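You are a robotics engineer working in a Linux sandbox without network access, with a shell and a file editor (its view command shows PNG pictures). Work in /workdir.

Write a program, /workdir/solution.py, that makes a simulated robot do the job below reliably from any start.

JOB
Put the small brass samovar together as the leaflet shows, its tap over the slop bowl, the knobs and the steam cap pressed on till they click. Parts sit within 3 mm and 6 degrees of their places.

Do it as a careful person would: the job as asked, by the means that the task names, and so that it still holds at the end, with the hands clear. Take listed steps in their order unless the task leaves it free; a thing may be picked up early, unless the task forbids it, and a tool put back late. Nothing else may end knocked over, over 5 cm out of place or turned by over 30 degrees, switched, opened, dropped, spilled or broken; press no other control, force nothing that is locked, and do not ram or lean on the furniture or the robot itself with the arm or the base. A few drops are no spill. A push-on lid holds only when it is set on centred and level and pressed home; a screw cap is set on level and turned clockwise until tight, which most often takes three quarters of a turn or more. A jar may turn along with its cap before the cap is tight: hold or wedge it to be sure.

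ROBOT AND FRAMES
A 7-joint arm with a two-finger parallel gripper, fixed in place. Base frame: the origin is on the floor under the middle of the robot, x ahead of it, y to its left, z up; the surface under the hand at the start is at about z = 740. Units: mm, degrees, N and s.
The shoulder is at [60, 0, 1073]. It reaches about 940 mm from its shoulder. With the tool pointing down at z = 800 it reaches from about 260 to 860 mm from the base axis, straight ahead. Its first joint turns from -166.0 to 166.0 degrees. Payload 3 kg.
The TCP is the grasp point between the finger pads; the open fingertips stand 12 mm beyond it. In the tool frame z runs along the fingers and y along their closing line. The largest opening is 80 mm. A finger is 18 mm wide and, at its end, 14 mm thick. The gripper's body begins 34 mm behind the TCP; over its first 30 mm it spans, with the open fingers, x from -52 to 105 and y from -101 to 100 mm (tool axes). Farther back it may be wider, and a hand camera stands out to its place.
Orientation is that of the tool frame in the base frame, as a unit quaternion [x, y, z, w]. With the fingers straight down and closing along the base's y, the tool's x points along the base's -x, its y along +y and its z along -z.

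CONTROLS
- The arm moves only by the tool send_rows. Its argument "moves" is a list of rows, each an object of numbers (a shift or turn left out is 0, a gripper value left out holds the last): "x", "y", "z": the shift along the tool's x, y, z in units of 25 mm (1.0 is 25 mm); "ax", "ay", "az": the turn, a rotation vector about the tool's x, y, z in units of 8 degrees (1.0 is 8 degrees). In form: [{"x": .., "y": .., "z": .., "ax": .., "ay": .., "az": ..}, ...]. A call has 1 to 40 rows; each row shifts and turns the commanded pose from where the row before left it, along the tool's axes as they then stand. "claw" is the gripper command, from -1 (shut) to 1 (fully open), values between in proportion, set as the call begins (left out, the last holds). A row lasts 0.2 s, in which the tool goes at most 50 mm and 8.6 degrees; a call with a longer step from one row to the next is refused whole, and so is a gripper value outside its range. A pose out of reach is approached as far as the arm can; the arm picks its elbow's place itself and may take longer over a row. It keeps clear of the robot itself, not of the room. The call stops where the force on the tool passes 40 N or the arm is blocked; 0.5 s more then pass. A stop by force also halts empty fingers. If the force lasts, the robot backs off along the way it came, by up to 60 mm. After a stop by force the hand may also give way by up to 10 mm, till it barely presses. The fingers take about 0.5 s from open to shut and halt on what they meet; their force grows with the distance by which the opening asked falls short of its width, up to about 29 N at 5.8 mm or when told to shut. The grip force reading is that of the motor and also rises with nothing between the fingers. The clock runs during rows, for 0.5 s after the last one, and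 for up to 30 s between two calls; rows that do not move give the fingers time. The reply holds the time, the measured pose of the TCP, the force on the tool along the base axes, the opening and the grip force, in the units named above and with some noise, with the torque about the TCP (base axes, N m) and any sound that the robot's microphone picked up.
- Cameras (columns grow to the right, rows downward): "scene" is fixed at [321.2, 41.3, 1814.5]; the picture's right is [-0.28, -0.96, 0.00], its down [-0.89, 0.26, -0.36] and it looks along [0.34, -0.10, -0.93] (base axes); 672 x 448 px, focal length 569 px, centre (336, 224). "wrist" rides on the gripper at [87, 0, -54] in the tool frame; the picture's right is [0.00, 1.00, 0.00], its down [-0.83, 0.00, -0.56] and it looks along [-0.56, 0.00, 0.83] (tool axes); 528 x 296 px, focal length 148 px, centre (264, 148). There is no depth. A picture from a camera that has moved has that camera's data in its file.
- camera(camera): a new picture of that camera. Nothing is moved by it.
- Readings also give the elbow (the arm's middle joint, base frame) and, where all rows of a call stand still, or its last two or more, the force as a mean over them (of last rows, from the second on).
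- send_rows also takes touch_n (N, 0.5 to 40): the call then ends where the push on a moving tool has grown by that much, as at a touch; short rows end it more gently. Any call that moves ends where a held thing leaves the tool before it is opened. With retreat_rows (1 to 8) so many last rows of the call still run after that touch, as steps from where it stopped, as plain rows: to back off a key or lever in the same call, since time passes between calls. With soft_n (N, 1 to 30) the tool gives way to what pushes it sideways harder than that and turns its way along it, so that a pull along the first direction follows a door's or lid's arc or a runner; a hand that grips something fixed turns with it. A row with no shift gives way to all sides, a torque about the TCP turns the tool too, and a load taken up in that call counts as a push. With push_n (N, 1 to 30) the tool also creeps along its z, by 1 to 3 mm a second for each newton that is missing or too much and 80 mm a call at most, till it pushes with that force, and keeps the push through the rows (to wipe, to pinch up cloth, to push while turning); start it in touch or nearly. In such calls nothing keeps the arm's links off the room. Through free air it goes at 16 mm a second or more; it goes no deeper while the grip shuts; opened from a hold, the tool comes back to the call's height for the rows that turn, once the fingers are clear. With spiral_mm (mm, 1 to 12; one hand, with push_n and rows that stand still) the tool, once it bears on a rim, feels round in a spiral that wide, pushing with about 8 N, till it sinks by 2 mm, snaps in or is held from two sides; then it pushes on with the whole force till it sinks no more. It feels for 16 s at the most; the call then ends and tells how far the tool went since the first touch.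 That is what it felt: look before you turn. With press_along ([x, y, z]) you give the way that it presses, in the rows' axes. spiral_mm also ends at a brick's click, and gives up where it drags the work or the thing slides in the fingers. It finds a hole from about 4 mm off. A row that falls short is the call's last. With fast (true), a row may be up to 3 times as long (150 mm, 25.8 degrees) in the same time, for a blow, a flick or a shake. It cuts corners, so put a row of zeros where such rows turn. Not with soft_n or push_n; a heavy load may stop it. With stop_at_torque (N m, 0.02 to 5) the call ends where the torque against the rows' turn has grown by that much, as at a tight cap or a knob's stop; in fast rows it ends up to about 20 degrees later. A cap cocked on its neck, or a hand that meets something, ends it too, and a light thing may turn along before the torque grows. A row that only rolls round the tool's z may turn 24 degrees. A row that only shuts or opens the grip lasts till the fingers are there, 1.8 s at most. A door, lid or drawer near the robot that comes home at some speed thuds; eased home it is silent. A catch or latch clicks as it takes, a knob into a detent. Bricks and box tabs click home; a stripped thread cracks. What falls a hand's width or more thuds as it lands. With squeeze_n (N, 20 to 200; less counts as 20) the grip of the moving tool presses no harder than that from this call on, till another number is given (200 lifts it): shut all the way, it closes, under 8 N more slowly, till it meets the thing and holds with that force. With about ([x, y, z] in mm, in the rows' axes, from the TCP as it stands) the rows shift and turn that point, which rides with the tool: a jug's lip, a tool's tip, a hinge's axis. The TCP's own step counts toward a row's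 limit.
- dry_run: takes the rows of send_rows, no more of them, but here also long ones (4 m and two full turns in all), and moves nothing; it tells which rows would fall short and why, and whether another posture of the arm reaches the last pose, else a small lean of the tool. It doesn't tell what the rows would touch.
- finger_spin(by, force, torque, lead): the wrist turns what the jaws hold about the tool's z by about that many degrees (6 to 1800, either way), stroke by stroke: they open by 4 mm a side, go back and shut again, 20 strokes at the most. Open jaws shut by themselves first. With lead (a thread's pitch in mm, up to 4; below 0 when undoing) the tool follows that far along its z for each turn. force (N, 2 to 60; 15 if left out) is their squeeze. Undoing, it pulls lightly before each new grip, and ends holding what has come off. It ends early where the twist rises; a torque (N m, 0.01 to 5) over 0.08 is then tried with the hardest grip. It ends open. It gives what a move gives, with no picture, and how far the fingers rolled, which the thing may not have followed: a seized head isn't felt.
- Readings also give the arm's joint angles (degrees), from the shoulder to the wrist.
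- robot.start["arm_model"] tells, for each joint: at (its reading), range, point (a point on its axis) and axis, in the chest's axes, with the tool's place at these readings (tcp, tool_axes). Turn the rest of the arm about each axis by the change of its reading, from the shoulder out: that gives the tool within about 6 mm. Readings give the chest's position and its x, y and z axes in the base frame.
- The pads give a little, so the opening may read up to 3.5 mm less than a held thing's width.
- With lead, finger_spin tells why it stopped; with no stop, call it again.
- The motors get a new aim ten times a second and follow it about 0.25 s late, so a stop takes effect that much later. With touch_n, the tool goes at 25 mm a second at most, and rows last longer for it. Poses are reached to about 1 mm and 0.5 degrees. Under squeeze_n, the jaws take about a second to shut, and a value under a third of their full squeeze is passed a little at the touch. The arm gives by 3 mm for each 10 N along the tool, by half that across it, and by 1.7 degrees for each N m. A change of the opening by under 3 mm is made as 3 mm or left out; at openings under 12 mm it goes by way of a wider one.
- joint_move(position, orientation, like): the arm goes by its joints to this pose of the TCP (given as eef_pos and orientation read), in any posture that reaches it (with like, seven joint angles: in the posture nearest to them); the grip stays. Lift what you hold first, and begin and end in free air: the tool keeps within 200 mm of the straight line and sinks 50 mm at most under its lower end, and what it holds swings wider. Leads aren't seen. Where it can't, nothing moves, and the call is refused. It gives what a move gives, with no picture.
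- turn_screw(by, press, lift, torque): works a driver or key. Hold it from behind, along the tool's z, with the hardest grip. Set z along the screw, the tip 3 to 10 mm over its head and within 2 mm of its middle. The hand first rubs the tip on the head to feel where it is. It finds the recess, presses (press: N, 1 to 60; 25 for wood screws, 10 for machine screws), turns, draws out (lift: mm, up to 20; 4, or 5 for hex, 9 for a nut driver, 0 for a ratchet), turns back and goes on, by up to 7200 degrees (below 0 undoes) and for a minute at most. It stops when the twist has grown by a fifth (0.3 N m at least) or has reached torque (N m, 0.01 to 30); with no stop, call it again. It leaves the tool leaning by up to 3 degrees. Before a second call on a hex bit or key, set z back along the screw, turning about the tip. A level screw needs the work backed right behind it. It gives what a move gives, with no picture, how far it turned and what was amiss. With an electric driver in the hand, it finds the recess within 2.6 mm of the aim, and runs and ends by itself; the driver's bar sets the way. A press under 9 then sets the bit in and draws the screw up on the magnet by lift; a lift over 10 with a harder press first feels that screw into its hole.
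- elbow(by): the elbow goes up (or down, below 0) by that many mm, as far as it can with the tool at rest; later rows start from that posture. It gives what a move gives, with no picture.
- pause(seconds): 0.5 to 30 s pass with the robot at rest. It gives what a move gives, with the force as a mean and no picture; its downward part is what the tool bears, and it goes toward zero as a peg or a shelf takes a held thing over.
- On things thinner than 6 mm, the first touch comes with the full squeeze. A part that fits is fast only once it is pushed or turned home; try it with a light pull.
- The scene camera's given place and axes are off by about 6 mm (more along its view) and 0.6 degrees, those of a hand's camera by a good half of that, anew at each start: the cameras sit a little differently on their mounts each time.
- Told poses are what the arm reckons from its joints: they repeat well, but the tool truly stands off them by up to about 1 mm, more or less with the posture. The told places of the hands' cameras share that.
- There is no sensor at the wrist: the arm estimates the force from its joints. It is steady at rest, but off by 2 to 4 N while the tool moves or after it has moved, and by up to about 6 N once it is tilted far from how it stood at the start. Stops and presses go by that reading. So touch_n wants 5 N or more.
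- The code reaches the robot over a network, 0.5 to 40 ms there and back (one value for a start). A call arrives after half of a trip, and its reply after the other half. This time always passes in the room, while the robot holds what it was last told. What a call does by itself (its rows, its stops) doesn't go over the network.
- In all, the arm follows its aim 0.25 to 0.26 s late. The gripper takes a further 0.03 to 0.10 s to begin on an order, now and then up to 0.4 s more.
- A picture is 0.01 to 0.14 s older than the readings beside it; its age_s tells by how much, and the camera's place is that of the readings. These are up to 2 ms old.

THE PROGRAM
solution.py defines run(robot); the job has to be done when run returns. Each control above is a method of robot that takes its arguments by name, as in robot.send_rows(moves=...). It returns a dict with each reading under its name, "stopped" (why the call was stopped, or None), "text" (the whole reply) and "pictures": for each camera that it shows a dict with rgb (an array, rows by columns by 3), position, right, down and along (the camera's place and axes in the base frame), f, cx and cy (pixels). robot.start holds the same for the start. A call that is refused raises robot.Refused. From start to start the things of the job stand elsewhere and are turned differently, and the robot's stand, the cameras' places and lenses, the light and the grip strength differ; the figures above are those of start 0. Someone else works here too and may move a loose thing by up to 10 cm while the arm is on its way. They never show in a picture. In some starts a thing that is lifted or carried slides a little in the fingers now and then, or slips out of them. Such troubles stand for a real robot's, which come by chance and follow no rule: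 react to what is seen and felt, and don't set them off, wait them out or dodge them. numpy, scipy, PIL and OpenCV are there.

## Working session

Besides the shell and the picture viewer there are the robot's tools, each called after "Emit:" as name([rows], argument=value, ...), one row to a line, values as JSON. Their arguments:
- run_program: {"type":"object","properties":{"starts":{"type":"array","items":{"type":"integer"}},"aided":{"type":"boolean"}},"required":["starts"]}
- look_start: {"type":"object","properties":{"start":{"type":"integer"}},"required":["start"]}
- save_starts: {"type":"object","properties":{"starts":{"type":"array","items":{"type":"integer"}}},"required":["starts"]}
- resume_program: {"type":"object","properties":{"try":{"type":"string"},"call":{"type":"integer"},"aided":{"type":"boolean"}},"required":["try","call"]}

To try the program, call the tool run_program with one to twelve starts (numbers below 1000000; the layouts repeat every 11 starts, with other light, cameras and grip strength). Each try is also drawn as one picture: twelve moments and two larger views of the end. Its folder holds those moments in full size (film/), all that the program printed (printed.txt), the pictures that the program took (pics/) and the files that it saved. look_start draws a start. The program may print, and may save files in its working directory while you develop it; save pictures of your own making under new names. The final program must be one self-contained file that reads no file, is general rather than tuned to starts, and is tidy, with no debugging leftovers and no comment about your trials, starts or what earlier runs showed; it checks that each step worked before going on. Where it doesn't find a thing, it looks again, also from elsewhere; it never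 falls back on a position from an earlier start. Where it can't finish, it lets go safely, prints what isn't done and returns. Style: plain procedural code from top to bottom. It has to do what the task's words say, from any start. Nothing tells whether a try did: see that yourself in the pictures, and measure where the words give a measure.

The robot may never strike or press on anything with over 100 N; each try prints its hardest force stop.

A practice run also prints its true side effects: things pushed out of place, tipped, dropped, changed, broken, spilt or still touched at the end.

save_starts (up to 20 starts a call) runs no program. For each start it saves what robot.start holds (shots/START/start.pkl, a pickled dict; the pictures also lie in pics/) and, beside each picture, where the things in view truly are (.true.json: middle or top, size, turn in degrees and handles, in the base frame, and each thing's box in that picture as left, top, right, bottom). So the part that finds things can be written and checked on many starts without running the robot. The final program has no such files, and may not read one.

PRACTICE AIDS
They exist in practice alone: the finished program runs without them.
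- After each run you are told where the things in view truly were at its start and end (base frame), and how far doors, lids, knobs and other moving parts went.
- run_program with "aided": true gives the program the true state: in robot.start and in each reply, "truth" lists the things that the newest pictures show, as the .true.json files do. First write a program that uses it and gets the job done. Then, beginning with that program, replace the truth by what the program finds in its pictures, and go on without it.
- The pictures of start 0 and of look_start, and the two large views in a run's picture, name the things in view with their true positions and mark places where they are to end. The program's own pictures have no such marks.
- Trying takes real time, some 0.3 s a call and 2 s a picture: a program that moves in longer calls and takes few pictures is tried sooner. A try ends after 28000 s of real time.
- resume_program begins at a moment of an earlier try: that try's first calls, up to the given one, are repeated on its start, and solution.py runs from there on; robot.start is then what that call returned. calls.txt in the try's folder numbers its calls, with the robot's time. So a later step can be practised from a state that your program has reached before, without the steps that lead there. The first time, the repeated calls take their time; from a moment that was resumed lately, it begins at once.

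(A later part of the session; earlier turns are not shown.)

```bash
cd /workdir && cat src/c_vision.py src/d_fit.py
```

```text
# ---------------------------------------------------------------- poses and pictures

def pose(position=(0, 0, 0), yaw=0.0, pitch=0.0):
    """A pose turned by yaw about z and then leaning by pitch, so that its -z points forward along its x."""
    matrix = np.eye(4)
    matrix[:3, :3] = Rotation.from_euler("ZY", [yaw, -pitch], degrees=True).as_matrix()
    matrix[:3, 3] = position
    return matrix


def twist(step):
    """The small motion given by three shifts and a rotation vector."""
    matrix = np.eye(4)
    matrix[:3, :3] = Rotation.from_rotvec(step[3:], degrees=True).as_matrix()
    matrix[:3, 3] = step[:3]
    return matrix


def raised(matrix, height):
    return pose((0, 0, height)) @ matrix


def at_height(matrix, height):
    return raised(matrix, height - matrix[2, 3])


def inverse(matrix):
    return np.linalg.inv(matrix)


def carry(matrix, points):
    return np.asarray(points, float) @ matrix[:3, :3].T + matrix[:3, 3]


def yaw_of(matrix):
    return np.degrees(np.arctan2(-matrix[0, 1], matrix[1, 1]))


def tilt_of(matrix):
    return np.degrees(np.arccos(np.clip(matrix[2, 2], -1, 1)))


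def apart(first, second):
    return np.linalg.norm(first[:3, 3] - second[:3, 3])


def wrapped(angle, period=360.0):
    return (angle + period / 2) % period - period / 2


def prepare(picture, correction, hand=None, opening=0.0):
    """A picture with its corrected camera pose and its colour gradients at twice the resolution."""
    told = np.eye(4)
    told[:3] = np.array([picture[key] for key in ("right", "down", "along", "position")]).T
    told[:3, :3] = Rotation.from_matrix(told[:3, :3]).as_matrix()
    rgb = np.asarray(picture["rgb"], np.float32) / 255
    gain = np.clip(0.36 / np.median(rgb[..., 1]), 0.7, 2.0)
    rough = np.log(cv2.GaussianBlur(rgb, (0, 0), 0.6) * gain + 0.12)
    channels = np.dstack([rough.mean(axis=2), 2.5 * (rough[..., 0] - rough[..., 1]), 1.6 * (rough[..., 2] - rough[..., 1])])
    fine = cv2.resize(channels.astype(np.float32), None, fx=2, fy=2, interpolation=cv2.INTER_CUBIC)
    gx, gy = cv2.Scharr(fine, -1, 1, 0, scale=1 / 16), cv2.Scharr(fine, -1, 0, 1, scale=1 / 16)
    tensor = np.dstack([(gx * gx - gy * gy).sum(axis=2), 2 * (gx * gy).sum(axis=2)])
    return {"told": told, "camera": told @ correction, "f": picture["f"], "rgb": rgb, "tensor": tensor,
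            "centre": np.array([picture["cx"], picture["cy"]]) - 0.5, "hand": hand, "opening": opening}


def project(view, points):
    local = carry(inverse(view["camera"]), points)
    return view["centre"] + view["f"] * local[..., :2] / np.maximum(local[..., 2:], 1.0)


def onto_plane(view, pixels, height):
    """Where the rays through these pixels meet a level plane."""
    flat = (np.asarray(pixels, float) - view["centre"]) / view["f"]
    rays = np.concatenate([flat, np.ones_like(flat[..., :1])], axis=-1) @ view["camera"][:3, :3].T
    eye = view["camera"][:3, 3]
    return eye + rays * (height - eye[2]) / np.minimum(rays[..., 2:], -1e-3)


def in_frame(view, pixels, margin=3):
    size = np.array(view["rgb"].shape[1::-1])
    return ((pixels > margin) & (pixels < size - 1 - margin)).all(axis=-1)


def sample(image, pixels):
    """Interpolated image values at an array of pixel positions of shape (rows, columns, 2)."""
    return cv2.remap(image, pixels.astype(np.float32), None, cv2.INTER_LINEAR)


def edge_strength(view, pixels, normals):
    """The colour change per pixel across the given normals, less the change along them."""
    tensor = sample(view["tensor"], pixels * 2 + 0.5)
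    nx, ny = normals[..., 0], normals[..., 1]
    return np.sqrt(np.maximum(tensor[..., 0] * (nx * nx - ny * ny) + tensor[..., 1] * 2 * nx * ny, 0))


# ---------------------------------------------------------------- what a model shows to a camera

def solid_edges(piece, eye, spacing):
    """Points along a solid's creases and outlines as seen from eye, with their tangents and outline flags."""
    section = piece["section"]
    eye = carry(inverse(piece["frame"]), eye)
    reach, bearing = np.hypot(eye[0], eye[1]), np.arctan2(eye[1], eye[0])
    sides = np.roll(section, -1, axis=0) - section
    lengths = np.linalg.norm(sides, axis=1)
    normals = np.stack([sides[:, 1], -sides[:, 0]], axis=1) / lengths[:, None]
    start, end = np.radians(piece["arc"])
    rows = []
    for i, (r, z) in enumerate(section):
        if r > 0:
            count = int(np.clip(r * (end - start) / spacing, 12, 120))
            a = start + (np.arange(count) + 0.5) * (end - start) / count
            facing = [n[0] * (reach * np.cos(a - bearing) - r) + n[1] * (eye[2] - z) > 0 for n in normals[[i - 1, i]]]
            outline = facing[0] != facing[1]
            keep = outline | (facing[0] & (normals[i - 1] @ normals[i] < 0.8))
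            rows.append(np.stack([r * np.cos(a), r * np.sin(a), z + 0 * a, -np.sin(a), np.cos(a), 0 * a, outline], 1)[keep])
        along = normals[i, 0] * reach
        offset = normals[i, 0] * r + normals[i, 1] * (z - eye[2])
        if abs(offset) < abs(along) and r + section[(i + 1) % len(section), 0] > 0 and end - start > 6:
            count = max(1, round(lengths[i] / spacing))
            rr, zz = (section[i] + sides[i] * ((np.arange(count) + 0.5) / count)[:, None]).T
            dr, dz = sides[i] / lengths[i]
            for a in bearing + np.arccos(offset / along) * np.array([-1, 1]):
                rest = np.tile([dr * np.cos(a), dr * np.sin(a), dz, 1], (count, 1))
                rows.append(np.column_stack([rr * np.cos(a), rr * np.sin(a), zz, rest]))
    rows = np.vstack(rows)
    return carry(piece["frame"], rows[:, :3]), rows[:, 3:6] @ piece["frame"][:3, :3].T, rows[:, 6] > 0


def hidden(view, points, things):
    """Which points the given (name, pose) pairs or the gripper hide from the camera."""
    rays = view["camera"][:3, 3] - points
    distances = np.linalg.norm(rays, axis=1, keepdims=True)
    rays = rays / distances
    covered = np.zeros(len(points), bool)
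    for name, where in things:
        offsets = where[:3, 3] - points
        along = np.maximum((offsets * rays).sum(axis=1), 0)
        if not len(points) or ((offsets ** 2).sum(axis=1) - along ** 2).min() > EXTENTS[name] ** 2:
            continue
        for piece in MODELS[name]:
            into = inverse(where @ piece["frame"])
            origins, directions = carry(into, points), rays @ into[:3, :3].T
            radius, height = piece["section"].max(axis=0)
            middle = (np.array([0, 0, height / 2]) - origins)
            nearest = (middle * directions).sum(axis=1)
            half = np.sqrt(np.maximum(radius ** 2 + height ** 2 / 4 - (middle ** 2).sum(axis=1) + nearest ** 2, 0))
            test = np.flatnonzero((half > 0) & (nearest + half > 0) & ~covered)
            first, last = np.maximum(nearest - half, 0.3)[test, None], (nearest + half)[test, None]
            steps = first + (last - first) * np.linspace(0, 1, int(np.hypot(2 * radius, height) / 1.5) + 4)
            x, y, z = (origins[test, k, None] + steps * directions[test, k, None] for k in range(3))
            rows = np.clip(z * 4 + 3.5, 0, piece["filled"].shape[0] - 1).astype(int)
            columns = np.minimum(np.hypot(x, y) * 4 + 0.5, piece["filled"].shape[1] - 1).astype(int)
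            covered[test] = piece["filled"][rows, columns].any(axis=1)
    if view["hand"] is not None:
        into = inverse(view["hand"])
        eye, ends = carry(into, view["camera"][:3, 3]), carry(into, points)
        for plane in (-10.0, -5.0, 0.0, 5.0, 10.0):
            share = (plane - eye[0]) / np.where(abs(ends[:, 0] - eye[0]) > 1e-6, ends[:, 0] - eye[0], 1e-6)
            _, y, z = (eye + share[:, None] * (ends - eye)).T
            beyond = abs(y) - view["opening"] / 2
            flare = np.clip((z - 5) * 0.68, 0, 12.5)
            finger = (z > -10.5) & (beyond > np.minimum(flare, 3) - 1.0) & (beyond < 15.5 + flare)
            covered |= (share > 0) & (share < 1.03) & (finger | ((z > 31) & (abs(y) < 105)))
    return covered


def visible_edges(view, name, where, others=(), first=0):
    """A model's edge points that the camera sees: points and tangents in its own frame, and outline flags."""
    eye = view["camera"][:3, 3]
    spacing = 1.5 * np.linalg.norm(eye - where[:3, 3]) / view["f"]
    found = [solid_edges(piece, carry(inverse(where), eye), spacing) for piece in MODELS[name][first:]]
    points, tangents, outline = (np.concatenate(column) for column in zip(*found))
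    placed = carry(where, points)
    keep = in_frame(view, project(view, placed))
    keep[keep] = ~hidden(view, placed[keep], [(name, where), *others])
    return points[keep], tangents[keep], outline[keep]


def pixels_and_normals(view, where, points, tangents):
    pixels = project(view, carry(where, points))
    along = project(view, carry(where, points + 0.1 * tangents)) - pixels
    along /= np.linalg.norm(along, axis=1, keepdims=True) + 1e-9
    return pixels, along[:, ::-1] * (1, -1)


def nearest_edges(view, pixels, normals, reach):
    """How far along its normal the nearest picture edge lies from each pixel, and that edge's strength."""
    offsets = np.arange(-int(reach * 4) - 1, int(reach * 4) + 2) / 4
    profile = edge_strength(view, pixels[:, None] + offsets[:, None] * normals[:, None], normals[:, None])
    before, middle, after = profile[:, :-2], profile[:, 1:-1], profile[:, 2:]
    merit = ((middle > before) & (middle >= after)) * np.sqrt(middle) * np.exp(-(offsets[1:-1] / reach) ** 2 * 1.5)
    rows, best = np.arange(len(pixels)), merit.argmax(axis=1)
    a, b, c = before[rows, best], middle[rows, best], after[rows, best]
    shift = offsets[best + 1] + 0.125 * (a - c) / np.minimum(a - 2 * b + c, -1e-9)
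    found = merit[rows, best] > 0
    return np.where(found, shift, 0), np.where(found, b, 0)


def clarity(strength):
    """An edge's strength on a scale from 0 (grain) to 1 (plain to see)."""
    return strength ** 2 / (strength ** 2 + 0.05 ** 2)

# ---------------------------------------------------------------- fitting a model to pictures

def edge_scores(view, poses, points, tangents):
    """How well the edge points match the picture for each of many poses that lie close together."""
    _, normals = pixels_and_normals(view, poses[len(poses) // 2], points, tangents)
    pixels = project(view, np.einsum("kij,nj->kni", poses[:, :3, :3], points) + poses[:, None, :3, 3])
    return np.sqrt(np.minimum(edge_strength(view, pixels, normals), 0.25)).mean(axis=1)


def search(views, things, span, pivot, others=()):
    """The motion of things, as one piece, that best lays their edges onto the pictures, out of a grid of motions.
    The span is how far it goes each way: three shifts along the pivot's axes and three turns about them."""
    seen = [(view, where, *visible_edges(view, name, where, [*things[:k], *things[k + 1:], *others])[:2])
            for view in views for k, (name, where) in enumerate(things)]
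    seen = [entry for entry in seen if len(entry[2]) >= 8]
    if not seen:
        return np.eye(4)
    pixel = min(apart(view["camera"], where) / view["f"] for view, where, _, _ in seen)
    placed = np.vstack([carry(inverse(pivot) @ where, points) for _, where, points, _ in seen])
    levers = np.sqrt((placed ** 2).sum(axis=1).mean() - (placed ** 2).mean(axis=0))
    counts = np.array(span) * (1, 1, 1, *np.radians(levers)) / pixel / 0.7
    while np.prod(2 * np.ceil(counts) + 1) > 5000:
        counts *= 0.9
    shares = np.meshgrid(*(np.linspace(-1, 1, 2 * n + 1) if n else 0 for n in np.ceil(counts).astype(int)))
    shares = np.stack(shares, axis=-1).reshape(-1, 6)
    motions = np.tile(np.eye(4), (len(shares), 1, 1))
    motions[:, :3, :3] = Rotation.from_rotvec((shares * span)[:, 3:], degrees=True).as_matrix()
    motions[:, :3, 3] = (shares * span)[:, :3]
    motions = pivot @ motions @ inverse(pivot)
    every = len(placed) // 500 + 1
    scores = sum(len(points) * edge_scores(view, motions @ where, points[::every], tangents[::every])
                 for view, where, points, tangents in seen)
    return motions[np.argmax(scores * (1 - 0.05 * np.linalg.norm(shares, axis=1)))]


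def edge_equations(view, where, points, tangents, reach):
    """Each point's distance to its picture edge, that match's weight, and the distance's slope per mm of motion."""
    pixels, normals = pixels_and_normals(view, where, points, tangents)
    shift, strength = nearest_edges(view, pixels, normals, reach)
    local = carry(inverse(view["camera"]) @ where, points)
    slope = np.column_stack([normals, -(normals * local[:, :2]).sum(axis=1) / local[:, 2]]) * view["f"] / local[:, 2:]
    weight = clarity(strength) / (1 + (shift / (0.3 * reach)) ** 2) ** 2
    return shift, weight, slope @ view["camera"][:3, :3].T


def motion_slopes(slope, placed, frame):
    """Turn slopes per mm in the base frame into slopes per shift along, and degree about, the axes of a frame."""
    slope = slope @ frame[:3, :3]
    return np.hstack([slope, np.radians(np.cross(carry(inverse(frame), placed), slope))])


def shift_onto_edges(views, things, freedom, pivot, others=(), reach=2.5):
    """The motion that pulls things, as one piece, onto the picture edges, and the share of their edges that match.
    Freedom is how far they may well be off: three shifts along the pivot's axes and three turns about them."""
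    freedom, total = np.array(freedom, float), np.zeros(6)
    motion, match = np.eye(4), 0.0
    for number, reach in enumerate(np.geomspace(reach, 1.75, 16)):
        if number in (0, 8):
            moved = [(name, motion @ where) for name, where in things]
            seen = [(view, things[k][1], *visible_edges(view, *moved[k], [*moved[:k], *moved[k + 1:], *others])[:2])
                    for view in views for k in range(len(things))]
            seen = [entry for entry in seen if len(entry[2]) >= 8]
        if not seen:
            return motion, 0.0
        normal, right, weights = np.eye(6), -total.copy(), []
        for view, where, points, tangents in seen:
            shift, weight, slope = edge_equations(view, motion @ where, points, tangents, reach)
            rows = motion_slopes(slope, carry(motion @ where, points), pivot) * freedom
            normal += rows.T @ (rows * weight[:, None])
            right += rows.T @ (shift * weight)
            weights.append(weight)
        total += 1.5 * np.linalg.solve(normal, right)
        motion = pivot @ twist(total * freedom) @ inverse(pivot)
        match = np.concatenate(weights).mean()
    return motion, match


def refine(views, name, where, freedom, others=(), pivot=None, reach=2.5):
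    """One part's pose pulled onto the picture edges, and the share of its edges that match."""
    motion, match = shift_onto_edges(views, [(name, where)], freedom, where if pivot is None else pivot, others, reach)
    return motion @ where, match


def locate(views, things, span, pivot, others=()):
    """The motion within a span that lays things onto the picture edges, and the share of their edges that match."""
    rough = search(views, things, span, pivot, others)
    moved = [(name, rough @ where) for name, where in things]
    fine, match = shift_onto_edges(views, moved, np.minimum(span, (1, 1, 1, 2, 2, 2)), pivot, others, 2.0)
    return fine @ rough, match


def gripper_edges(opening):
    """Points along the edges of both fingers and the palm, and their tangents, in the hand's frame."""
    starts, ends = (GRIPPER_EDGES + (0, opening / 2, 0)).transpose(1, 0, 2)
    points = np.linspace(starts, ends, 10).reshape(-1, 3)
    tangents = np.tile((ends - starts) / np.linalg.norm(ends - starts, axis=1, keepdims=True), (10, 1))
    return np.vstack([points, points * (1, -1, 1)]), np.vstack([tangents, tangents * (1, -1, 1)])


def rough_mount(views):
    """The shift of the wrist camera from its told place that lays the gripper's edges onto the pictures."""
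    points, tangents = gripper_edges(views[0]["opening"])
    shifts = np.mgrid[-9:9.1:0.75, -9:9.1:0.75, -14:14.1:1].reshape(3, -1).T
    scores = 0
    for view in views:
        hands = np.repeat(view["hand"][None], len(shifts), axis=0)
        hands[:, :3, 3] -= shifts @ view["told"][:3, :3].T
        scores = scores + edge_scores({**view, "camera": view["told"]}, hands, points[::2], tangents[::2])
    return pose(shifts[scores.argmax()])


def fit_mount(views, mount, things=()):
    """The wrist camera's offset from its told place, from the gripper's edges and those of things on the table."""
    names, poses = [name for name, _ in things], [where for _, where in things]
    freedom = np.array([4, 4, 4, 0.4, 0.4, 0.4] + [5, 5, 3] * len(things))
    seen = [(view, None, *gripper_edges(view["opening"])) for view in views]
    seen += [(view, k, *visible_edges(view, name, where, things[:k] + things[k + 1:])[:2])
             for view in views for k, (name, where) in enumerate(things)]
    for reach in np.geomspace(3.5, 1.75, 30):
        normal, right = np.eye(len(freedom)), np.zeros(len(freedom))
        right[3:6] = -Rotation.from_matrix(mount[:3, :3]).as_rotvec(degrees=True) / freedom[3:6]
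        for view, k, points, tangents in seen:
            if len(points) < 8:
                continue
            view["camera"] = view["told"] @ mount
            where = view["hand"] if k is None else poses[k]
            shift, weight, slope = edge_equations(view, where, points, tangents, reach)
            rows = np.zeros((len(points), len(freedom)))
            rows[:, :6] = -motion_slopes(slope, carry(where, points), view["camera"])
            if k is not None:
                rows[:, 6 + 3 * k:9 + 3 * k] = motion_slopes(slope, carry(where, points), where)[:, [0, 1, 5]]
                rows[:, 8 + 3 * k] *= names[k] not in ROUND
                weight = weight * 0.3
            rows *= freedom
            normal += rows.T @ (rows * weight[:, None])
            right += rows.T @ (shift * weight)
        step = 1.5 * np.linalg.solve(normal, right) * freedom
        mount = mount @ twist(step[:6])
        poses = [where @ pose((x, y, 0), turn) for where, (x, y, turn) in zip(poses, step[6:].reshape(-1, 3))]
    for view in views:
        view["camera"] = view["told"] @ mount
    return mount
```

```bash
cd /workdir && cat src/f_motion.py src/g_plan.py
```

```text
# ---------------------------------------------------------------- moving the hand
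# The hand's frame is the tool's, turned so that z is up and the camera is behind when the fingers point down.

TOOL = np.diag([-1.0, 1.0, -1.0, 1.0])
SHOULDER = np.array([60.0, 0.0, 1073.0])
CAMERA = (-87.0, 0.0, 54.0)


def bearing_of(position):
    return np.degrees(np.arctan2(position[1] - SHOULDER[1], position[0] - SHOULDER[0]))


def note(reply):
    """Keep a reply's readings, and follow the held part, or mark that it is gone."""
    hand = np.eye(4)
    hand[:3, :3] = Rotation.from_quat(reply["orientation"]).as_matrix()
    hand[:3, 3] = reply["eef_pos"]
    sounds = " ".join(line for line in reply["text"].splitlines() if line.startswith("heard"))
    arm.update(hand=hand @ TOOL, opening=reply["grip_width"], push=reply["force"][2], joints=reply["joint angles"],
               clicked=arm.get("clicked", False) or "snap" in sounds or "click" in sounds)
    if held:
        world[held["name"]] = arm["hand"] @ held["pose"]
        if abs(arm["opening"] - held["grip"].width) > 4.5 or "left the tool" in reply["text"]:
            held.clear()


def coordinates(hand):
    """A hand pose as position, lean (a rotation vector) and yaw, with the yaw counted the way the wrist turns."""
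    axis = np.array([-hand[1, 2], hand[0, 2], 0.0])
    lean = Rotation.from_rotvec(axis * tilt_of(hand) / max(np.linalg.norm(axis), 1e-9), degrees=True)
    middle = bearing_of(hand[:3, 3]) + 45
    yaw = yaw_of(lean.inv().as_matrix() @ hand[:3, :3])
    return np.array([*hand[:3, 3], *lean.as_rotvec(degrees=True), middle + wrapped(yaw - middle)])


def placed_at(numbers):
    return twist(numbers[:6]) @ pose(yaw=numbers[6])


def between(first, last, step):
    """Hand poses on the straight way from one pose to another, at most step mm and 8 degrees apart."""
    start, change = coordinates(first), coordinates(last) - coordinates(first)
    count = int(max(np.linalg.norm(change[:3]) / step, (np.linalg.norm(change[3:6]) + abs(change[6])) / 8)) + 1
    return [placed_at(here) for here in np.linspace(start, start + change, count + 1)[1:]]


def rows_along(way):
    """The rows that take the commanded pose through a list of hand poses."""
    steps = [TOOL @ inverse(first) @ last @ TOOL for first, last in zip(way, way[1:])]
    numbers = [[*step[:3, 3] / 25, *Rotation.from_matrix(step[:3, :3]).as_rotvec(degrees=True) / 8] for step in steps]
    return [dict(zip(("x", "y", "z", "ax", "ay", "az"), map(float, row))) for row in numbers]


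def move(robot, *waypoints, step=40.0, halts=True, **options):
    """Go through the waypoints in straight lines. Tells whether the hand got to the last."""
    way, loaded = [arm["aim"]], bool(held)
    for waypoint in waypoints:
        way += between(way[-1], waypoint, step)
        if step > 10 and (halts or waypoint is waypoints[-1]):
            way += way[-1:] * 2
    for first in range(0, len(way) - 1, 40):
        part = way[first:first + 41]
        reply = robot.send_rows(moves=rows_along(part), **options)
        note(reply)
        arm["aim"] = part[-1].copy()
        if "on the row's line" in reply["text"]:
            arm["aim"] = min((hand for a, b in zip(part, part[1:]) for hand in between(a, b, 0.2)),
                             key=lambda hand: apart(hand, arm["hand"]))
        elif reply["stopped"] or "out of reach" in reply["text"]:
            arm["aim"] = arm["hand"]
        if reply["stopped"] or "out of reach" in reply["text"] or loaded != bool(held):
            return False
    if step > 10:
        arm["aim"] = placed_at(0.7 * coordinates(arm["aim"]) + 0.3 * coordinates(arm["hand"]))
    return apart(arm["hand"], way[-1]) < 6


def claw(width):
    return float(np.clip(width / 40 - 1, -1, 1))


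def set_fingers(robot, width):
    reply = robot.send_rows(moves=[{"x": 0.0}] * 3, claw=claw(width))
    note(reply)
    if reply["stopped"]:
        arm["aim"] = arm["hand"]
    return not reply["stopped"]


def raise_elbow(robot):
    """Bring the elbow back up if turning the wrist has swung it to one side."""
    if abs(arm["joints"][2]) > 15:
        try:
            note(robot.elbow(by=150))
        except robot.Refused:
            pass


def look(robot):
    view = prepare(robot.camera(camera="wrist")["pictures"]["wrist"], arm["mount"], arm["hand"], arm["opening"])
    if "tint" in room:
        add_colours(view, room["tint"])
    return view


# ---------------------------------------------------------------- keeping clear of things

MAP_CORNER, MAP_SHAPE, MAP_CELL = np.array([100.0, -800.0]), (550, 800), 2.0


def box(xs, ys, zs, spacing=5.0):
    """Points on the faces of a box."""
    axes = [np.linspace(*span, int((span[1] - span[0]) / spacing) + 2) for span in (xs, ys, zs)]
    points = np.stack(np.meshgrid(*axes), axis=-1).reshape(-1, 3)
    return points[((points == points.min(axis=0)) | (points == points.max(axis=0))).any(axis=1)]


def disc(radius, height, spacing=7.0):
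    points = np.mgrid[-radius:radius + 1:spacing, -radius:radius + 1:spacing, height:height + 1].reshape(3, -1).T
    return points[np.hypot(points[:, 0], points[:, 1]) <= radius]


FINGER = np.vstack([box((-9, 9), (0, 14.5), (-12, 5), 4), box((-9, 9), (2, 20), (5, 13), 4),
                    box((-9, 9), (2, 26.5), (13, 34))])
PALM = np.vstack([box((-16, 16), (-100, 100), (34, 38)), box((-32, 32), (-102, 102), (40, 100), 7),
                  box((32, 52), (-50, 50), (46, 100), 7), box((-105, -32), (-50, 50), (38, 80), 7),
                  disc(65, 100), disc(120, 170, 12)])


FOREARM = np.vstack([box((-260, 52), (-58, 58), (-56, 56), 16), box((-150, 52), (58, 132), (-56, 56), 12)])


def unit(vector):
    return vector / np.linalg.norm(vector)


def forearm_points(hand):
    """Points on the forearm, which bulges to the left at the wrist, for a hand pose with the elbow up."""
    flange = carry(hand, (0, 0, 207))
    wrist = flange - 88 * unit(flange - SHOULDER)
    for _ in range(3):
        span, out = np.clip(np.linalg.norm(wrist - SHOULDER), 100, 719), unit(wrist - SHOULDER)
        left = unit(np.array([-out[1], out[0], 0]))
        dip = np.arccos((span ** 2 + 393 ** 2 - 327 ** 2) / (2 * 393 * span)) + np.radians(12)
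        along = out * np.cos(dip) + np.cross(left, out) * np.sin(dip)
        side = unit(np.cross(hand[:3, 2], along))
        side *= np.sign(side @ left)
        wrist = flange - 88 * np.cross(side, hand[:3, 2])
    return wrist + FOREARM @ np.array([along, side, np.cross(along, side)])


def gripper_points(opening):
    """Points on the gripper and the wrist, in the hand's frame."""
    finger = FINGER + (0, opening / 2, 0)
    return np.vstack([finger, finger * (1, -1, 1), PALM])


def hand_points(opening):
    """Points on the gripper and on what it holds, in the hand's frame."""
    load = [carry(held["pose"], SURFACES[held["name"]][::5])] if held else []
    return np.vstack([gripper_points(opening), *load])


def everything_but(*names):
    return [(name, where) for name, where in world.items() if name not in names]


def obstacles():
    return everything_but(held.get("name"))


def cells(points):
    return tuple(np.clip(np.round((points[:, :2] - MAP_CORNER) / MAP_CELL), 0, np.subtract(MAP_SHAPE, 1)).astype(int).T)


def find_backdrop(views):
    """The heights of a map that holds the leaflet alone, as a steep slope that rises from its foot."""
    ground = np.dstack([*(np.indices(MAP_SHAPE) * MAP_CELL + MAP_CORNER[:, None, None]), np.full(MAP_SHAPE, TABLE)])
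    covered, seen = np.ones(MAP_SHAPE, bool), np.zeros(MAP_SHAPE, bool)
    for view in views:
        pixels = project(view, ground)
        shown = in_frame(view, pixels) & (sample(np.float32(unexplained(view, everything_but())), pixels) > 0.9)
        covered &= ~shown | (sample(np.float32(view["pale"]), pixels) > 0.5)
        seen |= shown
    large = cv2.morphologyEx(np.uint8(covered & seen & (ground[..., 0] > 800)), cv2.MORPH_OPEN, np.ones((5, 40)))
    behind = np.maximum.accumulate(large, axis=0).cumsum(axis=0) * MAP_CELL
    return np.float32(TABLE + np.where(behind > 0, np.minimum(15 + 3.5 * behind, 350), 0))


def height_map(things, margin):
    """How high things stand over each cell of the table, with each widened by a margin."""
    heights = room["backdrop"].copy()
    for name, where in things:
        points = carry(where, SURFACES[name]).astype(np.float32)
        np.maximum.at(heights, cells(points), points[:, 2])
    return widened(heights, margin / MAP_CELL)


def headroom(heights, points):
    """How far these points could sink before one of them meets something."""
    return (points[:, 2] - heights[cells(points)]).min()


def clearance(heights, hand, points):
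    """How far the hand could sink before the forearm or one of the points that ride with the hand meets something."""
    return min(headroom(heights, carry(hand, points)), headroom(heights, forearm_points(hand)))


def stretch(hand):
    """How far the wrist is from the shoulder with the hand at this pose."""
    flange = carry(hand, (0, 0, 210)) - SHOULDER
    along = flange @ hand[:3, 2]
    return np.hypot(np.sqrt(max(flange @ flange - along ** 2, 0)) - 88, along)


def reachable(hand):
    return 250 < stretch(hand) < 710 and abs(coordinates(hand)[6] - bearing_of(hand[:3, 3]) - 45) < 150


def awkwardness(hand, points, maps, lift):
    """The cost of working at a hand pose, coming from lift mm above it. Infinite where that can't be done."""
    if not (reachable(hand) and reachable(raised(hand, lift))):
        return np.inf
    placed = carry(hand, points)
    if headroom(maps[0], placed) < 0.5:
        return np.inf
    wide, forearm = maps[1][cells(placed)], forearm_points(hand)
    if headroom(maps[1], forearm) < 0:
        return np.inf
    crowding = ramp(-(placed[:, 2] - wide)[wide > TABLE].min(initial=8), -8, 4) + ramp(-headroom(maps[1], forearm), -30, 0)
    turn = wrapped(yaw_of(hand) - bearing_of(hand[:3, 3])) / 90
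    return 2.5 * crowding + 0.6 * turn ** 2 + tilt_of(hand) / 12 + 1.5 * ramp(stretch(hand), 694, 710)


def swept_levels(offsets, heights, cell):
    """How high the TCP must be over each cell for points that ride with it to clear, however the hand is turned."""
    radii = np.hypot(offsets[:, 0], offsets[:, 1])
    return np.max([widened(heights, (inner + 8) / cell + 0.5) - offsets[radii >= inner, 2].min()
                   for inner in np.arange(0, radii.max(), 8)], axis=0)


def cheapest_way(costs, levels, first, last):
    """The cells along the cheapest way over a grid, where a step costs by its cell, its length and its climb."""
    numbers = np.arange(costs.size).reshape(costs.shape)
    sources, targets, weights = [], [], []
    for step in ((0, 1), (1, 0), (1, 1), (1, -1), (1, 2), (2, 1), (1, -2), (2, -1)):
        here, there = numbers[2:-2, 2:-2].ravel(), np.roll(numbers, np.negative(step), (0, 1))[2:-2, 2:-2].ravel()
        length = np.hypot(np.hypot(*step), levels.flat[here] - levels.flat[there])
        sources, targets = sources + [here], targets + [there]
        weights.append(length * (costs.flat[here] + costs.flat[there]))
    graph = coo_matrix((np.concatenate(weights), (np.concatenate(sources), np.concatenate(targets))), (costs.size,) * 2)
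    previous = dijkstra(graph, directed=False, indices=numbers[last], return_predecessors=True)[1]
    way = [numbers[first]]
    while previous[way[-1]] >= 0:
        way.append(previous[way[-1]])
    return np.column_stack(np.unravel_index(way, costs.shape))


def route(goal):
    """Hand poses on a way to the goal that keeps a held part low, and over bare table as far as can be."""
    start, end, cell = coordinates(arm["hand"]), coordinates(goal), 3 * MAP_CELL
    fine = height_map(obstacles(), 10)
    heights = fine[::3, ::3]
    levels = swept_levels(carry(arm["hand"], hand_points(arm["opening"])) - start[:3], heights, cell) + 10
    ground = np.dstack(np.indices(heights.shape)) * cell + MAP_CORNER
    out = np.linalg.norm(ground - SHOULDER[:2], axis=2)
    farthest = max(np.linalg.norm(np.array([start, end])[:, :2] - SHOULDER[:2], axis=1).max(), 680)
    crowded = cv2.GaussianBlur(np.float32(widened(heights, 2) > TABLE), (0, 0), 3)
    costs = 25 + levels - levels.min() + 80 * crowded + 10 * np.maximum(0, np.maximum(out - farthest, 380 - out))
    first, last = (tuple(np.round((numbers[:2] - MAP_CORNER) / cell).astype(int)) for numbers in (start, end))
    way = cheapest_way(costs, levels / cell, first, last)
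    places = np.vstack([start[:2], ground[tuple(way[1:-1].T)], end[:2]])
    needed = levels[tuple(np.vstack([first, way[1:-1], last]).T)]
    ease = np.cumsum((farthest + 20 - np.linalg.norm(places - SHOULDER[:2], axis=1)).clip(10, 200) ** 2)
    turns = start[3:] + np.outer((ease - ease[0]) / (ease[-1] - ease[0]), end[3:] - start[3:])
    needed += [max(0, 30 - headroom(fine, forearm_points(placed_at(numbers))))
               for numbers in np.column_stack([places, needed, turns])]
    needed[-1] = max(needed[-1], end[2])
    along = np.concatenate([[0], np.linalg.norm(np.diff(places, axis=0), axis=1).cumsum()])
    needed = np.max(needed - 2.5 * abs(along - along[:, None]), axis=1)
    return [placed_at(numbers) for numbers in np.column_stack([places, needed, turns])] + [goal]


def way_over(goal):
    """The corners of a way to the goal that leads over everything."""
    points, heights = hand_points(80), height_map(obstacles(), 12)
    top = max(hand[2, 3] - clearance(heights, hand, points) + 20 for hand in between(arm["hand"], goal, 14.0))
    top = max(top, arm["hand"][2, 3], goal[2, 3])
    return [at_height(arm["aim"], top), at_height(goal, top), goal]


def travel(robot, goal, **options):
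    return move(robot, *way_over(goal), **options)


def in_reach(robot, goal):
    """Whether the joints let a leaning hand travel to a pose. Where they let an upright one go is known."""
    if tilt_of(goal) < 30:
        return True
    up, over, _ = way_over(goal)
    across = between(up, over, 40.0)
    way = [arm["aim"], up, *across[::len(across) // 30 + 1], over, goal]
    return "every row is in reach" in robot.dry_run(moves=rows_along(way))["text"]
```

```bash
cd /workdir && cat src/h_look.py src/i_take.py
```

```text
# ---------------------------------------------------------------- the leaflet

# How a part is held: the height of the grasp over its foot, the opening before, in and after the hold, and the
# turns of the hand against the part that its shape allows. Body and ring are held from inside.
Handling = namedtuple("Handling", "height before width after turns")
ANY = range(0, 360, 15)
HANDLING = {
    "ash cup": Handling(23, 56, 34.8, 48, ANY), "slop bowl": Handling(22, 78, 57, 70, ANY), "collar": Handling(38, 79, 58.5, 72, ANY),
    "grate": Handling(20, 32, 11.3, 18, ANY), "body": Handling(91, 56, 73.8, 60, ANY), "key": Handling(43, 46, 26.7, 38, (0, 180)),
    "tube": Handling(128, 60, 37.8, 50, ANY), "ring": Handling(23, 56, 72.6, 60, ANY),
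    "lid": Handling(27, 62, 48, 58, [turn for turn in range(0, 360, 5) if 25 <= turn % 90 <= 65]),
    "steam cap": Handling(15, 36, 14.7, 24, ANY), "knob": Handling(19, 38, 17.3, 27, ANY), "second knob": Handling(19, 38, 17.3, 27, ANY),
    "crown": Handling(36, 79, 58, 72, ANY), "teapot": Handling(60, 66, 47, 62, (60, 75, 90, 105, 120, 240, 255, 270, 285, 300)),
    "sieve": Handling(43, 66, 44, 60, ANY), "china lid": Handling(28, 36, 13.6, 30, ANY)}

# Where a part goes, in the leaflet's order: the part that centres it, its place in that part's frame,
# the height of its foot over the table, and how deep it goes in.
Seat = namedtuple("Seat", "guide offset height depth")
SEATS = {
    "ash cup": Seat("stand", (0, 0), 16, 10), "slop bowl": Seat("stand", BOWL_RING, 4, 4),
    "collar": Seat("stand", (0, 0), 16, 22), "grate": Seat("collar", (0, 0), 45, 15), "body": Seat("collar", (0, 0), 50, 18),
    "key": Seat("body", TAP, 76, 21), "tube": Seat("body", (0, 0), 53, 20), "ring": Seat("body", (0, 0), 139, 7),
    "lid": Seat("tube", (0, 0), 150, 40), "steam cap": Seat("lid", VENT, 161.5, 9), "knob": Seat("lid", PINS[0], 161.5, 10),
    "second knob": Seat("lid", PINS[1], 161.5, 10), "crown": Seat("tube", (0, 0), 176, 14),
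    "teapot": Seat("crown", (0, 0), 206, 10), "sieve": Seat("teapot", (0, 0), 232, 30), "china lid": Seat("sieve", (0, 0), 265, 7)}
PRESSED = ("steam cap", "knob", "second knob")


def top_of(name, where):
    return carry(where, SURFACES[name])[:, 2].max()


def level(where, height=None):
    return pose((*where[:2, 3], where[2, 3] if height is None else height), yaw_of(where))


def seat_of(name):
    seat = SEATS[name]
    yaw = yaw_of(world["body" if name == "key" else "stand"])
    return pose((*carry(world[seat.guide], (*seat.offset, 0))[:2], TABLE + seat.height), yaw)


def sits_well(name, where):
    off = inverse(seat_of(name)) @ where
    turned = 0 if name in ROUND else abs(wrapped(yaw_of(off), 180 if name == "key" else 360))
    return np.hypot(*off[:2, 3]) < 3 and abs(off[2, 3]) < 2.8 and tilt_of(off) < 5 and turned < 5


def over_seat(name, where, within):
    return "stand" in world and SEATS[name].guide in world and apart(level(where, 0), level(seat_of(name), 0)) < within


# ---------------------------------------------------------------- looking for parts

LOOKOUTS = [(560, -280), (560, 0), (560, 280), (770, 280), (780, 0), (770, -280)]
OUTSKIRTS = [(620, -520), (400, -400), (380, -130), (380, 130), (400, 400), (620, 520)]


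def survey(robot):
    """Look over the table, find how the camera sits on the hand, and find every part."""
    views = []
    for x, y in LOOKOUTS:
        move(robot, pose((x, y, TABLE + 230)), claw=1.0)
        views.append(look(robot))
    arm["mount"] = fit_mount(views, rough_mount(views[:3]))
    room["tint"] = table_tint(views[1])
    for view in views:
        add_colours(view, room["tint"])
    for least in (0.65, 0.55, 0.45):
        wanted = [name for name in MODELS if name not in world and name != "key"]
        world.update(find_upright(views, wanted, everything_but(), least))
        if least == 0.65 or len(wanted) > 5:
            arm["mount"] = fit_mount(views, arm["mount"], everything_but("key block"))
    if "key block" in world:
        world["key"] = raised(world["key block"], 6)
    room["backdrop"] = find_backdrop(views)


def viewpoint(hand, heights):
    """The nearest hand pose to this one that is in reach and clear of everything."""
    hand = hand.copy()
    for _ in range(40):
        clear = raised(hand, max(0, 15 - clearance(heights, hand, hand_points(80))))
        if stretch(clear) < 700:
            break
        hand[:2, 3] *= 0.985
    return clear


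def look_from(robot, hand):
    travel(robot, viewpoint(hand, height_map(obstacles(), 12)))
    raise_elbow(robot)
    return look(robot)


def look_round(robot, name, spot):
    """Close views of a part at a spot, from the three sides from which it is seen best."""
    heights, sides = height_map(obstacles(), 12), []
    for turn in range(-90, 151, 30):
        hand = viewpoint(pose(spot, bearing_of(spot) + turn) @ pose((20, 0, 25 + EXTENTS[name] / 2)), heights)
        eye = {"camera": hand @ pose(CAMERA), "hand": None}
        sides.append((apart(hand, pose(spot)) + 300 * hidden(eye, np.array([spot]), everything_but(name))[0], turn, hand))
    three = min((three for three in combinations(sides, 3) if np.diff([turn for _, turn, _ in three]).min() >= 60),
                key=lambda three: sum(cost for cost, _, _ in three) - min(three[2][1] - three[0][1], 210) / 4)
    return [look_from(robot, hand) for _, _, hand in three]


def foot_first(name, where, last):
    """The pose of a part. The tube's ends look alike: its foot is the lower one, or the one nearer its last place."""
    if name != "tube":
        return where
    ends = [where, where @ pose((0, 0, top_of(name, np.eye(4))), 0, 180)]
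    return min(ends, key=lambda end: (tilt_of(end) > 110, 0 if last is None else apart(end, last)))


def inspect(robot, name, rough):
    """Find how a part lies near a rough pose: on the table, on the samovar or in its seat. Tells whether it is there."""
    spot, others = middle_of(name, rough)[:3, 3], everything_but(name)
    world[name] = rough
    views = look_round(robot, name, spot)
    del world[name]
    guesses = guesses_at(views, name, upright_stances(name) + tipped_stances(name, 20), spot, others)
    if over_seat(name, rough, 60):
        guesses += [raised(seat_of(name), share * SEATS[name].depth) for share in (0, 0.5, 1)]
    score, where = best_fit(views, name, guesses, others)
    say('inspect', name, 'at', spot, '%.2f' % score, AXIS(where), TRUTH.get(NAMES[name]))
    if score > 0.45:
        world[name] = foot_first(name, where, rough)
    return name in world


def search_for(robot, name):
    """Find a part that isn't where it was: look round its last place, then all over the table."""
    last = world.pop(name, None)
    spots = [] if last is None else [last[:2, 3] + offset for offset in ((10, 0), (-40, 90), (-40, -90))]
    stances = upright_stances(name) + (tipped_stances(name, 60) if name in SEATS else [])
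    views, inspected = [], []
    for count, (x, y) in enumerate(spots + LOOKOUTS + OUTSKIRTS):
        views = views[-3:] + [look_from(robot, pose((x, y, TABLE + 190), bearing_of((x, y)) / 2))]
        if count == 0:
            continue
        frees = [unexplained(view, everything_but()) for view in views]
        found = candidates(views, frees, name, stances, everything_but())
        say('search', name, [(round(float(s), 2), AXIS(w)) for s, w in found[:3]])
        if name not in SEATS and found and found[0][0] > 0.55:
            world[name] = found[0][1]
            return True
        likely = [where for score, where in found[:3] if score > 0.3 and name in SEATS]
        if count == 2 and spots and name in SEATS and over_seat(name, last, 60):
            likely.append(seat_of(name))
        for where in likely:
            if all(apart(middle_of(name, where), place) > 25 for place in inspected):
                inspected.append(middle_of(name, where))
                if inspect(robot, name, foot_first(name, where, last)):
                    return True
    return False


def find_again(robot, name):
    """Search for a thing, and take what stands on it to have gone along."""
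    in_block = "key" in world and "key block" in world and apart(world["key"], raised(world["key block"], 6)) < 10
    if in_block and name in ("key", "key block"):
        name, riders = "key block", ["key"]
    else:
        riders = list(built) if name == "stand" else []
    last = world.get(name)
    riding = {rider: inverse(last) @ world.pop(rider) for rider in riders}
    found = search_for(robot, name)
    if riders:
        world.setdefault(name, last)
        world.update({rider: world[name] @ where for rider, where in riding.items()})
    return found


def gone_from(view):
    """The loose things at whose places a view shows the bare table."""
    gone = []
    for name, where in everything_but("key", *built):
        mask, inside = silhouette(view, name, where)
        seen = mask & view["clear"] & view["plain"]
        if inside * seen.sum() > 0.7 * mask.sum() > 40 and view["thing"][seen].mean() < 0.25:
            gone.append(name)
    return gone


def fit_standing(views, name, where, span):
    """A part's pose and match, taking it to stand as it is thought to unless the pictures clearly say otherwise."""
    others, pivot = everything_but(name), middle_of(name, where)
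    turning = 4 * (name not in ROUND or tilt_of(where) > 10)
    motion, match = locate(views, [(name, where)], (span, span, 0, 0, 0, turning), pivot, others)
    where = motion @ where
    loose, better = refine(views, name, where, (2, 2, 2, 4, 4, turning), others, motion @ pivot, reach=4)
    say('  fit', name, 'match %.2f' % match, 'loose %.2f' % better, vec(inverse(where) @ loose))
    if better > match + 0.06 and (abs(loose - where)[2, 3] > 2.5 or tilt_of(inverse(where) @ loose) > 3 + 60 / EXTENTS[name]):
        return loose, better
    return where, match


def sight(views, name, span):
    """Fit a loose part, which may be off by a span, to close views. Tells whether it is there."""
    others, where = everything_but(name), world[name]
    if name not in ROUND and span > 2 and tilt_of(where) < 10:
        where = locate(views, [(name, where)], (span, span, 0, 0, 0, 0), level(where), others)[0] @ where
        where = best_turn(views, name, where, others, range(0, 180 if name == "key" else 360, 4))
    where, match = fit_standing(views, name, where, span)
    shape = overlap(views[-1], views[-1]["clear"], name, where)[0]
    say('sight', name, P(where), 'match %.2f shape %.2f' % (match, shape), ERR(name, where))
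    if match < 0.2 or shape < 0.4:
        return False
    world[name] = where
    return True


# ---------------------------------------------------------------- taking a part

# A grip: the hand's pose in the part's frame, the opening before, in and after the hold, and the turn about
# the vertical with which the part is then set in its seat (None if it has to be put down and taken anew).
Grip = namedtuple("Grip", "hold before width after spin")


def grasp_height(name, pitch):
    """How high over a standing part's foot the TCP is when a hand that leans so far holds it."""
    return HANDLING[name].height - 12 + 12 * np.cos(np.radians(pitch)) + 9 * np.sin(np.radians(abs(pitch)))


def top_grips(name):
    """The grips on a part that stands, each with what it costs to set the part in its seat with it."""
    how, seat = HANDLING[name], seat_of(name)
    maps, points = seat_maps(name), hand_points(how.after)
    spins = ANY if name in ROUND else (0, 180) if name == "key" else (0,)
    for pitch in (0, 4, 8, 12, 16, 20, 24, 28, 32, 38, 44, 50, -8, -16, -24, -32, -40):
        height = grasp_height(name, pitch)
        placing = {turn: awkwardness(seat @ pose((0, 0, height + 2), turn, pitch), points, maps, SEATS[name].depth + 45)
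                   for turn in {(turn + spin) % 360 for turn in how.turns for spin in spins}}
        for turn in how.turns:
            spin = min(spins, key=lambda spin: placing[(turn + spin) % 360])
            yield placing[(turn + spin) % 360], Grip(pose((0, 0, height), turn, pitch), *how[1:4], spin)


def seat_maps(name):
    return [height_map(everything_but(name, SEATS[name].guide), margin) for margin in (2, 10)]


def pad_contact(name, hold):
    """The width at which the pads take a part with this hold, and how far off their middle they touch it."""
    x, y, z = carry(inverse(hold), SURFACES[name]).T
    on_pads = (abs(x) < 8) & (z > -11) & (z < 4) & (abs(y) < 30.5)
    half = abs(y[on_pads]).max(initial=0)
    if half < 5 or z.max() > 30 or ((abs(x) < 10) & (z > -13) & (abs(abs(y) - half - 4) < 3.2)).any():
        return 0, np.inf
    touching = on_pads & (abs(y) > half - 0.4)
    return 2 * half, np.hypot(x[touching].mean(), z[touching].mean() + 2)


def standing_pose(name, grip):
    """The hand's pose over the origin that rests a held part on the table, as nearly upright as the hand allows.
    Gives it with the tilt that the part is left with."""
    leans = np.arange(-88, 89, 2)
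    heights = -lowest_points(carry(inverse(grip.hold), SURFACES[name]), leans)
    tilts = np.degrees(np.arccos(np.clip(lowest_points(grip.hold[None, 2, :3], leans), -1, 1)))
    tilts[heights + lowest_points(gripper_points(grip.after), leans) < 1] = np.inf
    best = np.argmin(tilts + abs(leans) / 100)
    return pose((0, 0, TABLE + heights[best]), 0, leans[best]), tilts[best]


def side_grips(name):
    """The grips across the axis of a tipped part, with the closing line level, each with what it costs to go on:
    the key is then put straight into the tap, and anything else is stood up on the table."""
    where, maps = world[name], seat_maps(name)
    own, floor = height_map([(name, where)], 2), max(carry(where, SURFACES[name])[:, 2].min(), TABLE)
    direction = np.degrees(np.arctan2(where[1, 2], where[0, 2]))
    yaws = range(0, 360, 45) if tilt_of(where) > 172 else (direction, direction + 180)
    heights = np.arange(top_of(name, np.eye(4)) + 6, 32 if name == "key" else -8, -5 if name == "tube" else -2)
    for yaw, lean, height in product(yaws, range(-64, 33, 4), heights):
        hand = pose(carry(where, (0, 0, height)), yaw, lean)
        hand = raised(hand, max(0, floor + 1.5 - carry(hand, gripper_points(0))[:, 2].min()))
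        width, off = pad_contact(name, inverse(where) @ hand)
        spare = 10 if name == "teapot" else 18
        if off > 9.5 or headroom(own, carry(hand, gripper_points(width + spare))) < 1:
            continue
        grip = Grip(inverse(where) @ hand, width + spare, width, width + 10, None)
        if name == "key":
            for spin in (0, 180):
                goal = raised(seat_of(name), 2) @ pose(yaw=spin) @ grip.hold
                yield (off / 4) ** 2 + awkwardness(goal, gripper_points(grip.after), maps, 60), grip._replace(spin=spin)
        else:
            down, tilt = standing_pose(name, grip)
            unsteady = max(tilt - (5 if name == "tube" else 10), 0)
            yield (off / 4) ** 2 + tilt / 12 + unsteady / 4 + (tilt_of(down) ** 2 + lean ** 2) / 1500, grip


def fetching_grips(name):
    """The grips with which a standing part can at least be fetched from a far or tight spot; the ring by its wall."""
    how = HANDLING[name]
    for turn, pitch in product(how.turns, range(-60, 61, 4)):
        hold = pose((0, 0, grasp_height(name, pitch)), turn, pitch)
        yield 0.0, Grip(hold, how.before, how.width, how.after, None)
        for side in (-51.5, 51.5) if name == "ring" else ():
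            yield 1.0, Grip(pose((0, 0, -7)) @ hold @ pose((0, side, 0)), 26, 6, 22, None)


def rescue_grips(name):
    """The grips from any side with which a tipped part can at least be moved out of a tight spot."""
    where = world[name]
    own, floor = height_map([(name, where)], 1), max(carry(where, SURFACES[name])[:, 2].min(), TABLE)
    direction = np.degrees(np.arctan2(where[1, 2], where[0, 2]))
    middle = carry(where, (0, 0, top_of(name, np.eye(4)) / 2))
    for square, lean, lift in product(range(0, 360, 90), range(-48, 49, 12), (0, 5)):
        hand = pose(middle, direction + square, lean)
        hand = raised(hand, lift + max(0, floor + 1.5 - carry(hand, gripper_points(0))[:, 2].min()))
        width, off = pad_contact(name, inverse(where) @ hand)
        for skew, spare in product(range(-30, 31, 10), (8, 16)):
            askew = pose(hand[:3, 3], direction + square + skew, lean)
            before = pad_contact(name, inverse(where) @ askew)[0] + spare
            if off < 9.5 and before > width and headroom(own, carry(askew, gripper_points(before))) > 1:
                yield (off / 4) ** 2 + (skew / 12) ** 2 + 12 / spare, Grip(inverse(where) @ askew, before, width, width + 10, None)


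def tipped(name):
    return tilt_of(world[name]) > 25


def plan(robot, name, grips):
    """The best of the grips, given with their costs, with which a part can be taken, or None."""
    where = world[name]
    beside = everything_but(name, SEATS[name].guide if over_seat(name, where, 12) else name)
    maps, options = [height_map(beside, margin) for margin in (4, 14)], []
    for cost, grip in grips:
        if cost < np.inf:
            options.append((cost + awkwardness(where @ grip.hold, gripper_points(grip.before), maps, 70), grip))
    options = sorted((option for option in options if option[0] < np.inf), key=lambda option: option[0])
    say('plan', name, len(options), [('%.2f' % cost, P(where @ grip.hold), grip.spin, round(grip.width, 1)) for cost, grip in options[:1]])
    spread = [options[k][1] for k in (0, 1, 2, 4, 8, 15, 25, 40, 60, 90, 130, 200) if k < len(options)]
    return next((grip for grip in spread if in_reach(robot, where @ grip.hold)), None)


def edge_on(key):
    """The hand pose from which the key's bow is seen along its faces, which shows best how it is turned."""
    middle = bearing_of(key[:3, 3]) + 20
    return pose(carry(key, (0, 0, 38)), middle + wrapped(yaw_of(key) + 90 - middle, 180)) @ pose((40, 0, 45))


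def pick_up(robot, name):
    """Take a part; whether that worked shows in held."""
    if tipped(name):
        grip = plan(robot, name, side_grips(name)) or plan(robot, name, rescue_grips(name))
    else:
        grip = plan(robot, name, top_grips(name)) or plan(robot, name, fetching_grips(name))
    if grip is None:
        find_again(robot, name)
        return
    over = max(top_of(name, world[name]) + 24 - (world[name] @ grip.hold)[2, 3], 24)
    above, planned = raised(world[name] @ grip.hold, over + 45), world[name]
    views = [look_from(robot, edge_on(planned))] if name == "key" else []
    travel(robot, above, claw=claw(grip.before))
    raise_elbow(robot)
    views.append(look(robot))
    gone = gone_from(views[-1]) or ([] if sight(views, name, 6) else [name])
    if gone:
        say('GONE', gone)
        find_again(robot, gone[0])
        return
    if Rotation.from_matrix((inverse(planned) @ world[name])[:3, :3]).magnitude() > np.radians(8):
        return
    move(robot, raised(world[name] @ grip.hold, over), step=15.0)
    planned = world[name]
    if not sight([*views, look(robot)], name, 2) or apart(planned, world[name]) > 3:
        return
    goal = world[name] @ grip.hold
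    move(robot, raised(goal, over - 6), step=6.0)
    move(robot, goal, step=4.0, touch_n=9)
    if arm["hand"][2, 3] < goal[2, 3] + 3:
        if set_fingers(robot, 80 if grip.before < grip.width else 0) and abs(arm["opening"] - grip.width) < 3.5:
            turning = name not in ROUND or tipped(name)
            where, match = refine([look(robot)], name, world[name], (1, 1, 0, 0, 0, turning), everything_but(name),
                                  middle_of(name, world[name]))
            held.update(name=name, pose=inverse(arm["hand"]) @ where, grip=grip._replace(width=arm["opening"]))
            say('gripped', name, arm["opening"], 'match %.2f' % match, vec(held["pose"] @ grip.hold), ERR(name, where))
            move(robot, raised(arm["aim"], 25 if name == "key" else 8), step=6.0)
            if not held:
                find_again(robot, name)
            return
        say('MISSED', name, arm["opening"], grip.width)
        set_fingers(robot, grip.before)
    move(robot, raised(arm["aim"], over), step=10.0)
    find_again(robot, name)


def let_go(robot):
    """Open the fingers and lift them clear of the part."""
    name, opening = held["name"], held["grip"].after
    held.clear()
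    set_fingers(robot, opening)
    sunk = top_of(name, world[name]) - carry(arm["hand"], gripper_points(opening))[:, 2].min()
    move(robot, at_height(arm["aim"], arm["hand"][2, 3] + max(sunk + 10, 10)), step=6.0)


def put_down(robot):
    """Stand the held part on a free spot of the table, as nearly upright as the hand allows, and see how it ends up."""
    name, points = held["name"], hand_points(held["grip"].after)
    down = standing_pose(name, held["grip"]._replace(hold=inverse(held["pose"])))[0]
    maps, options = [height_map(obstacles(), margin) for margin in (4, 14)], []
    room_round = cv2.distanceTransform(np.uint8(maps[0] <= TABLE), cv2.DIST_L2, 5) * MAP_CELL
    for spot in product(range(440, 761, 40), range(-400, 401, 40)):
        cost = (np.linalg.norm(spot - arm["hand"][:2, 3]) + 6 * max(0, 140 - room_round[cells(np.array([spot]))][0])) / 150
        for yaw in range(0, 360, 30):
            hand = pose((*spot, 0), yaw) @ down
            options.append((cost + awkwardness(raised(hand, 3), points, maps, 70), hand))
    options = sorted((option for option in options if option[0] < np.inf), key=lambda option: option[0])
    goal = next((hand for _, hand in options[:240:12] if in_reach(robot, hand)), None)
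    say('put down', name, goal is not None and (P(goal), 'tilt %.0f' % tilt_of(goal @ held["pose"])))
    if goal is not None:
        travel(robot, raised(goal, 20), step=20.0)
        if held and check_hold(look(robot)):
            goal = raised(goal, TABLE - carry(goal @ held["pose"], SURFACES[name])[:, 2].min())
    if held:
        move(robot, at_height(arm["aim"], TABLE + 12) if goal is None else raised(goal, -1.5), step=2.5, touch_n=6)
    if held:
        let_go(robot)
        travel(robot, pose((*world[name][:2, 3], top_of(name, world[name]) + 80), yaw_of(arm["hand"])), claw=1.0)
        if inspect(robot, name, world[name]):
            return
    set_fingers(robot, 80)
    find_again(robot, name)
```

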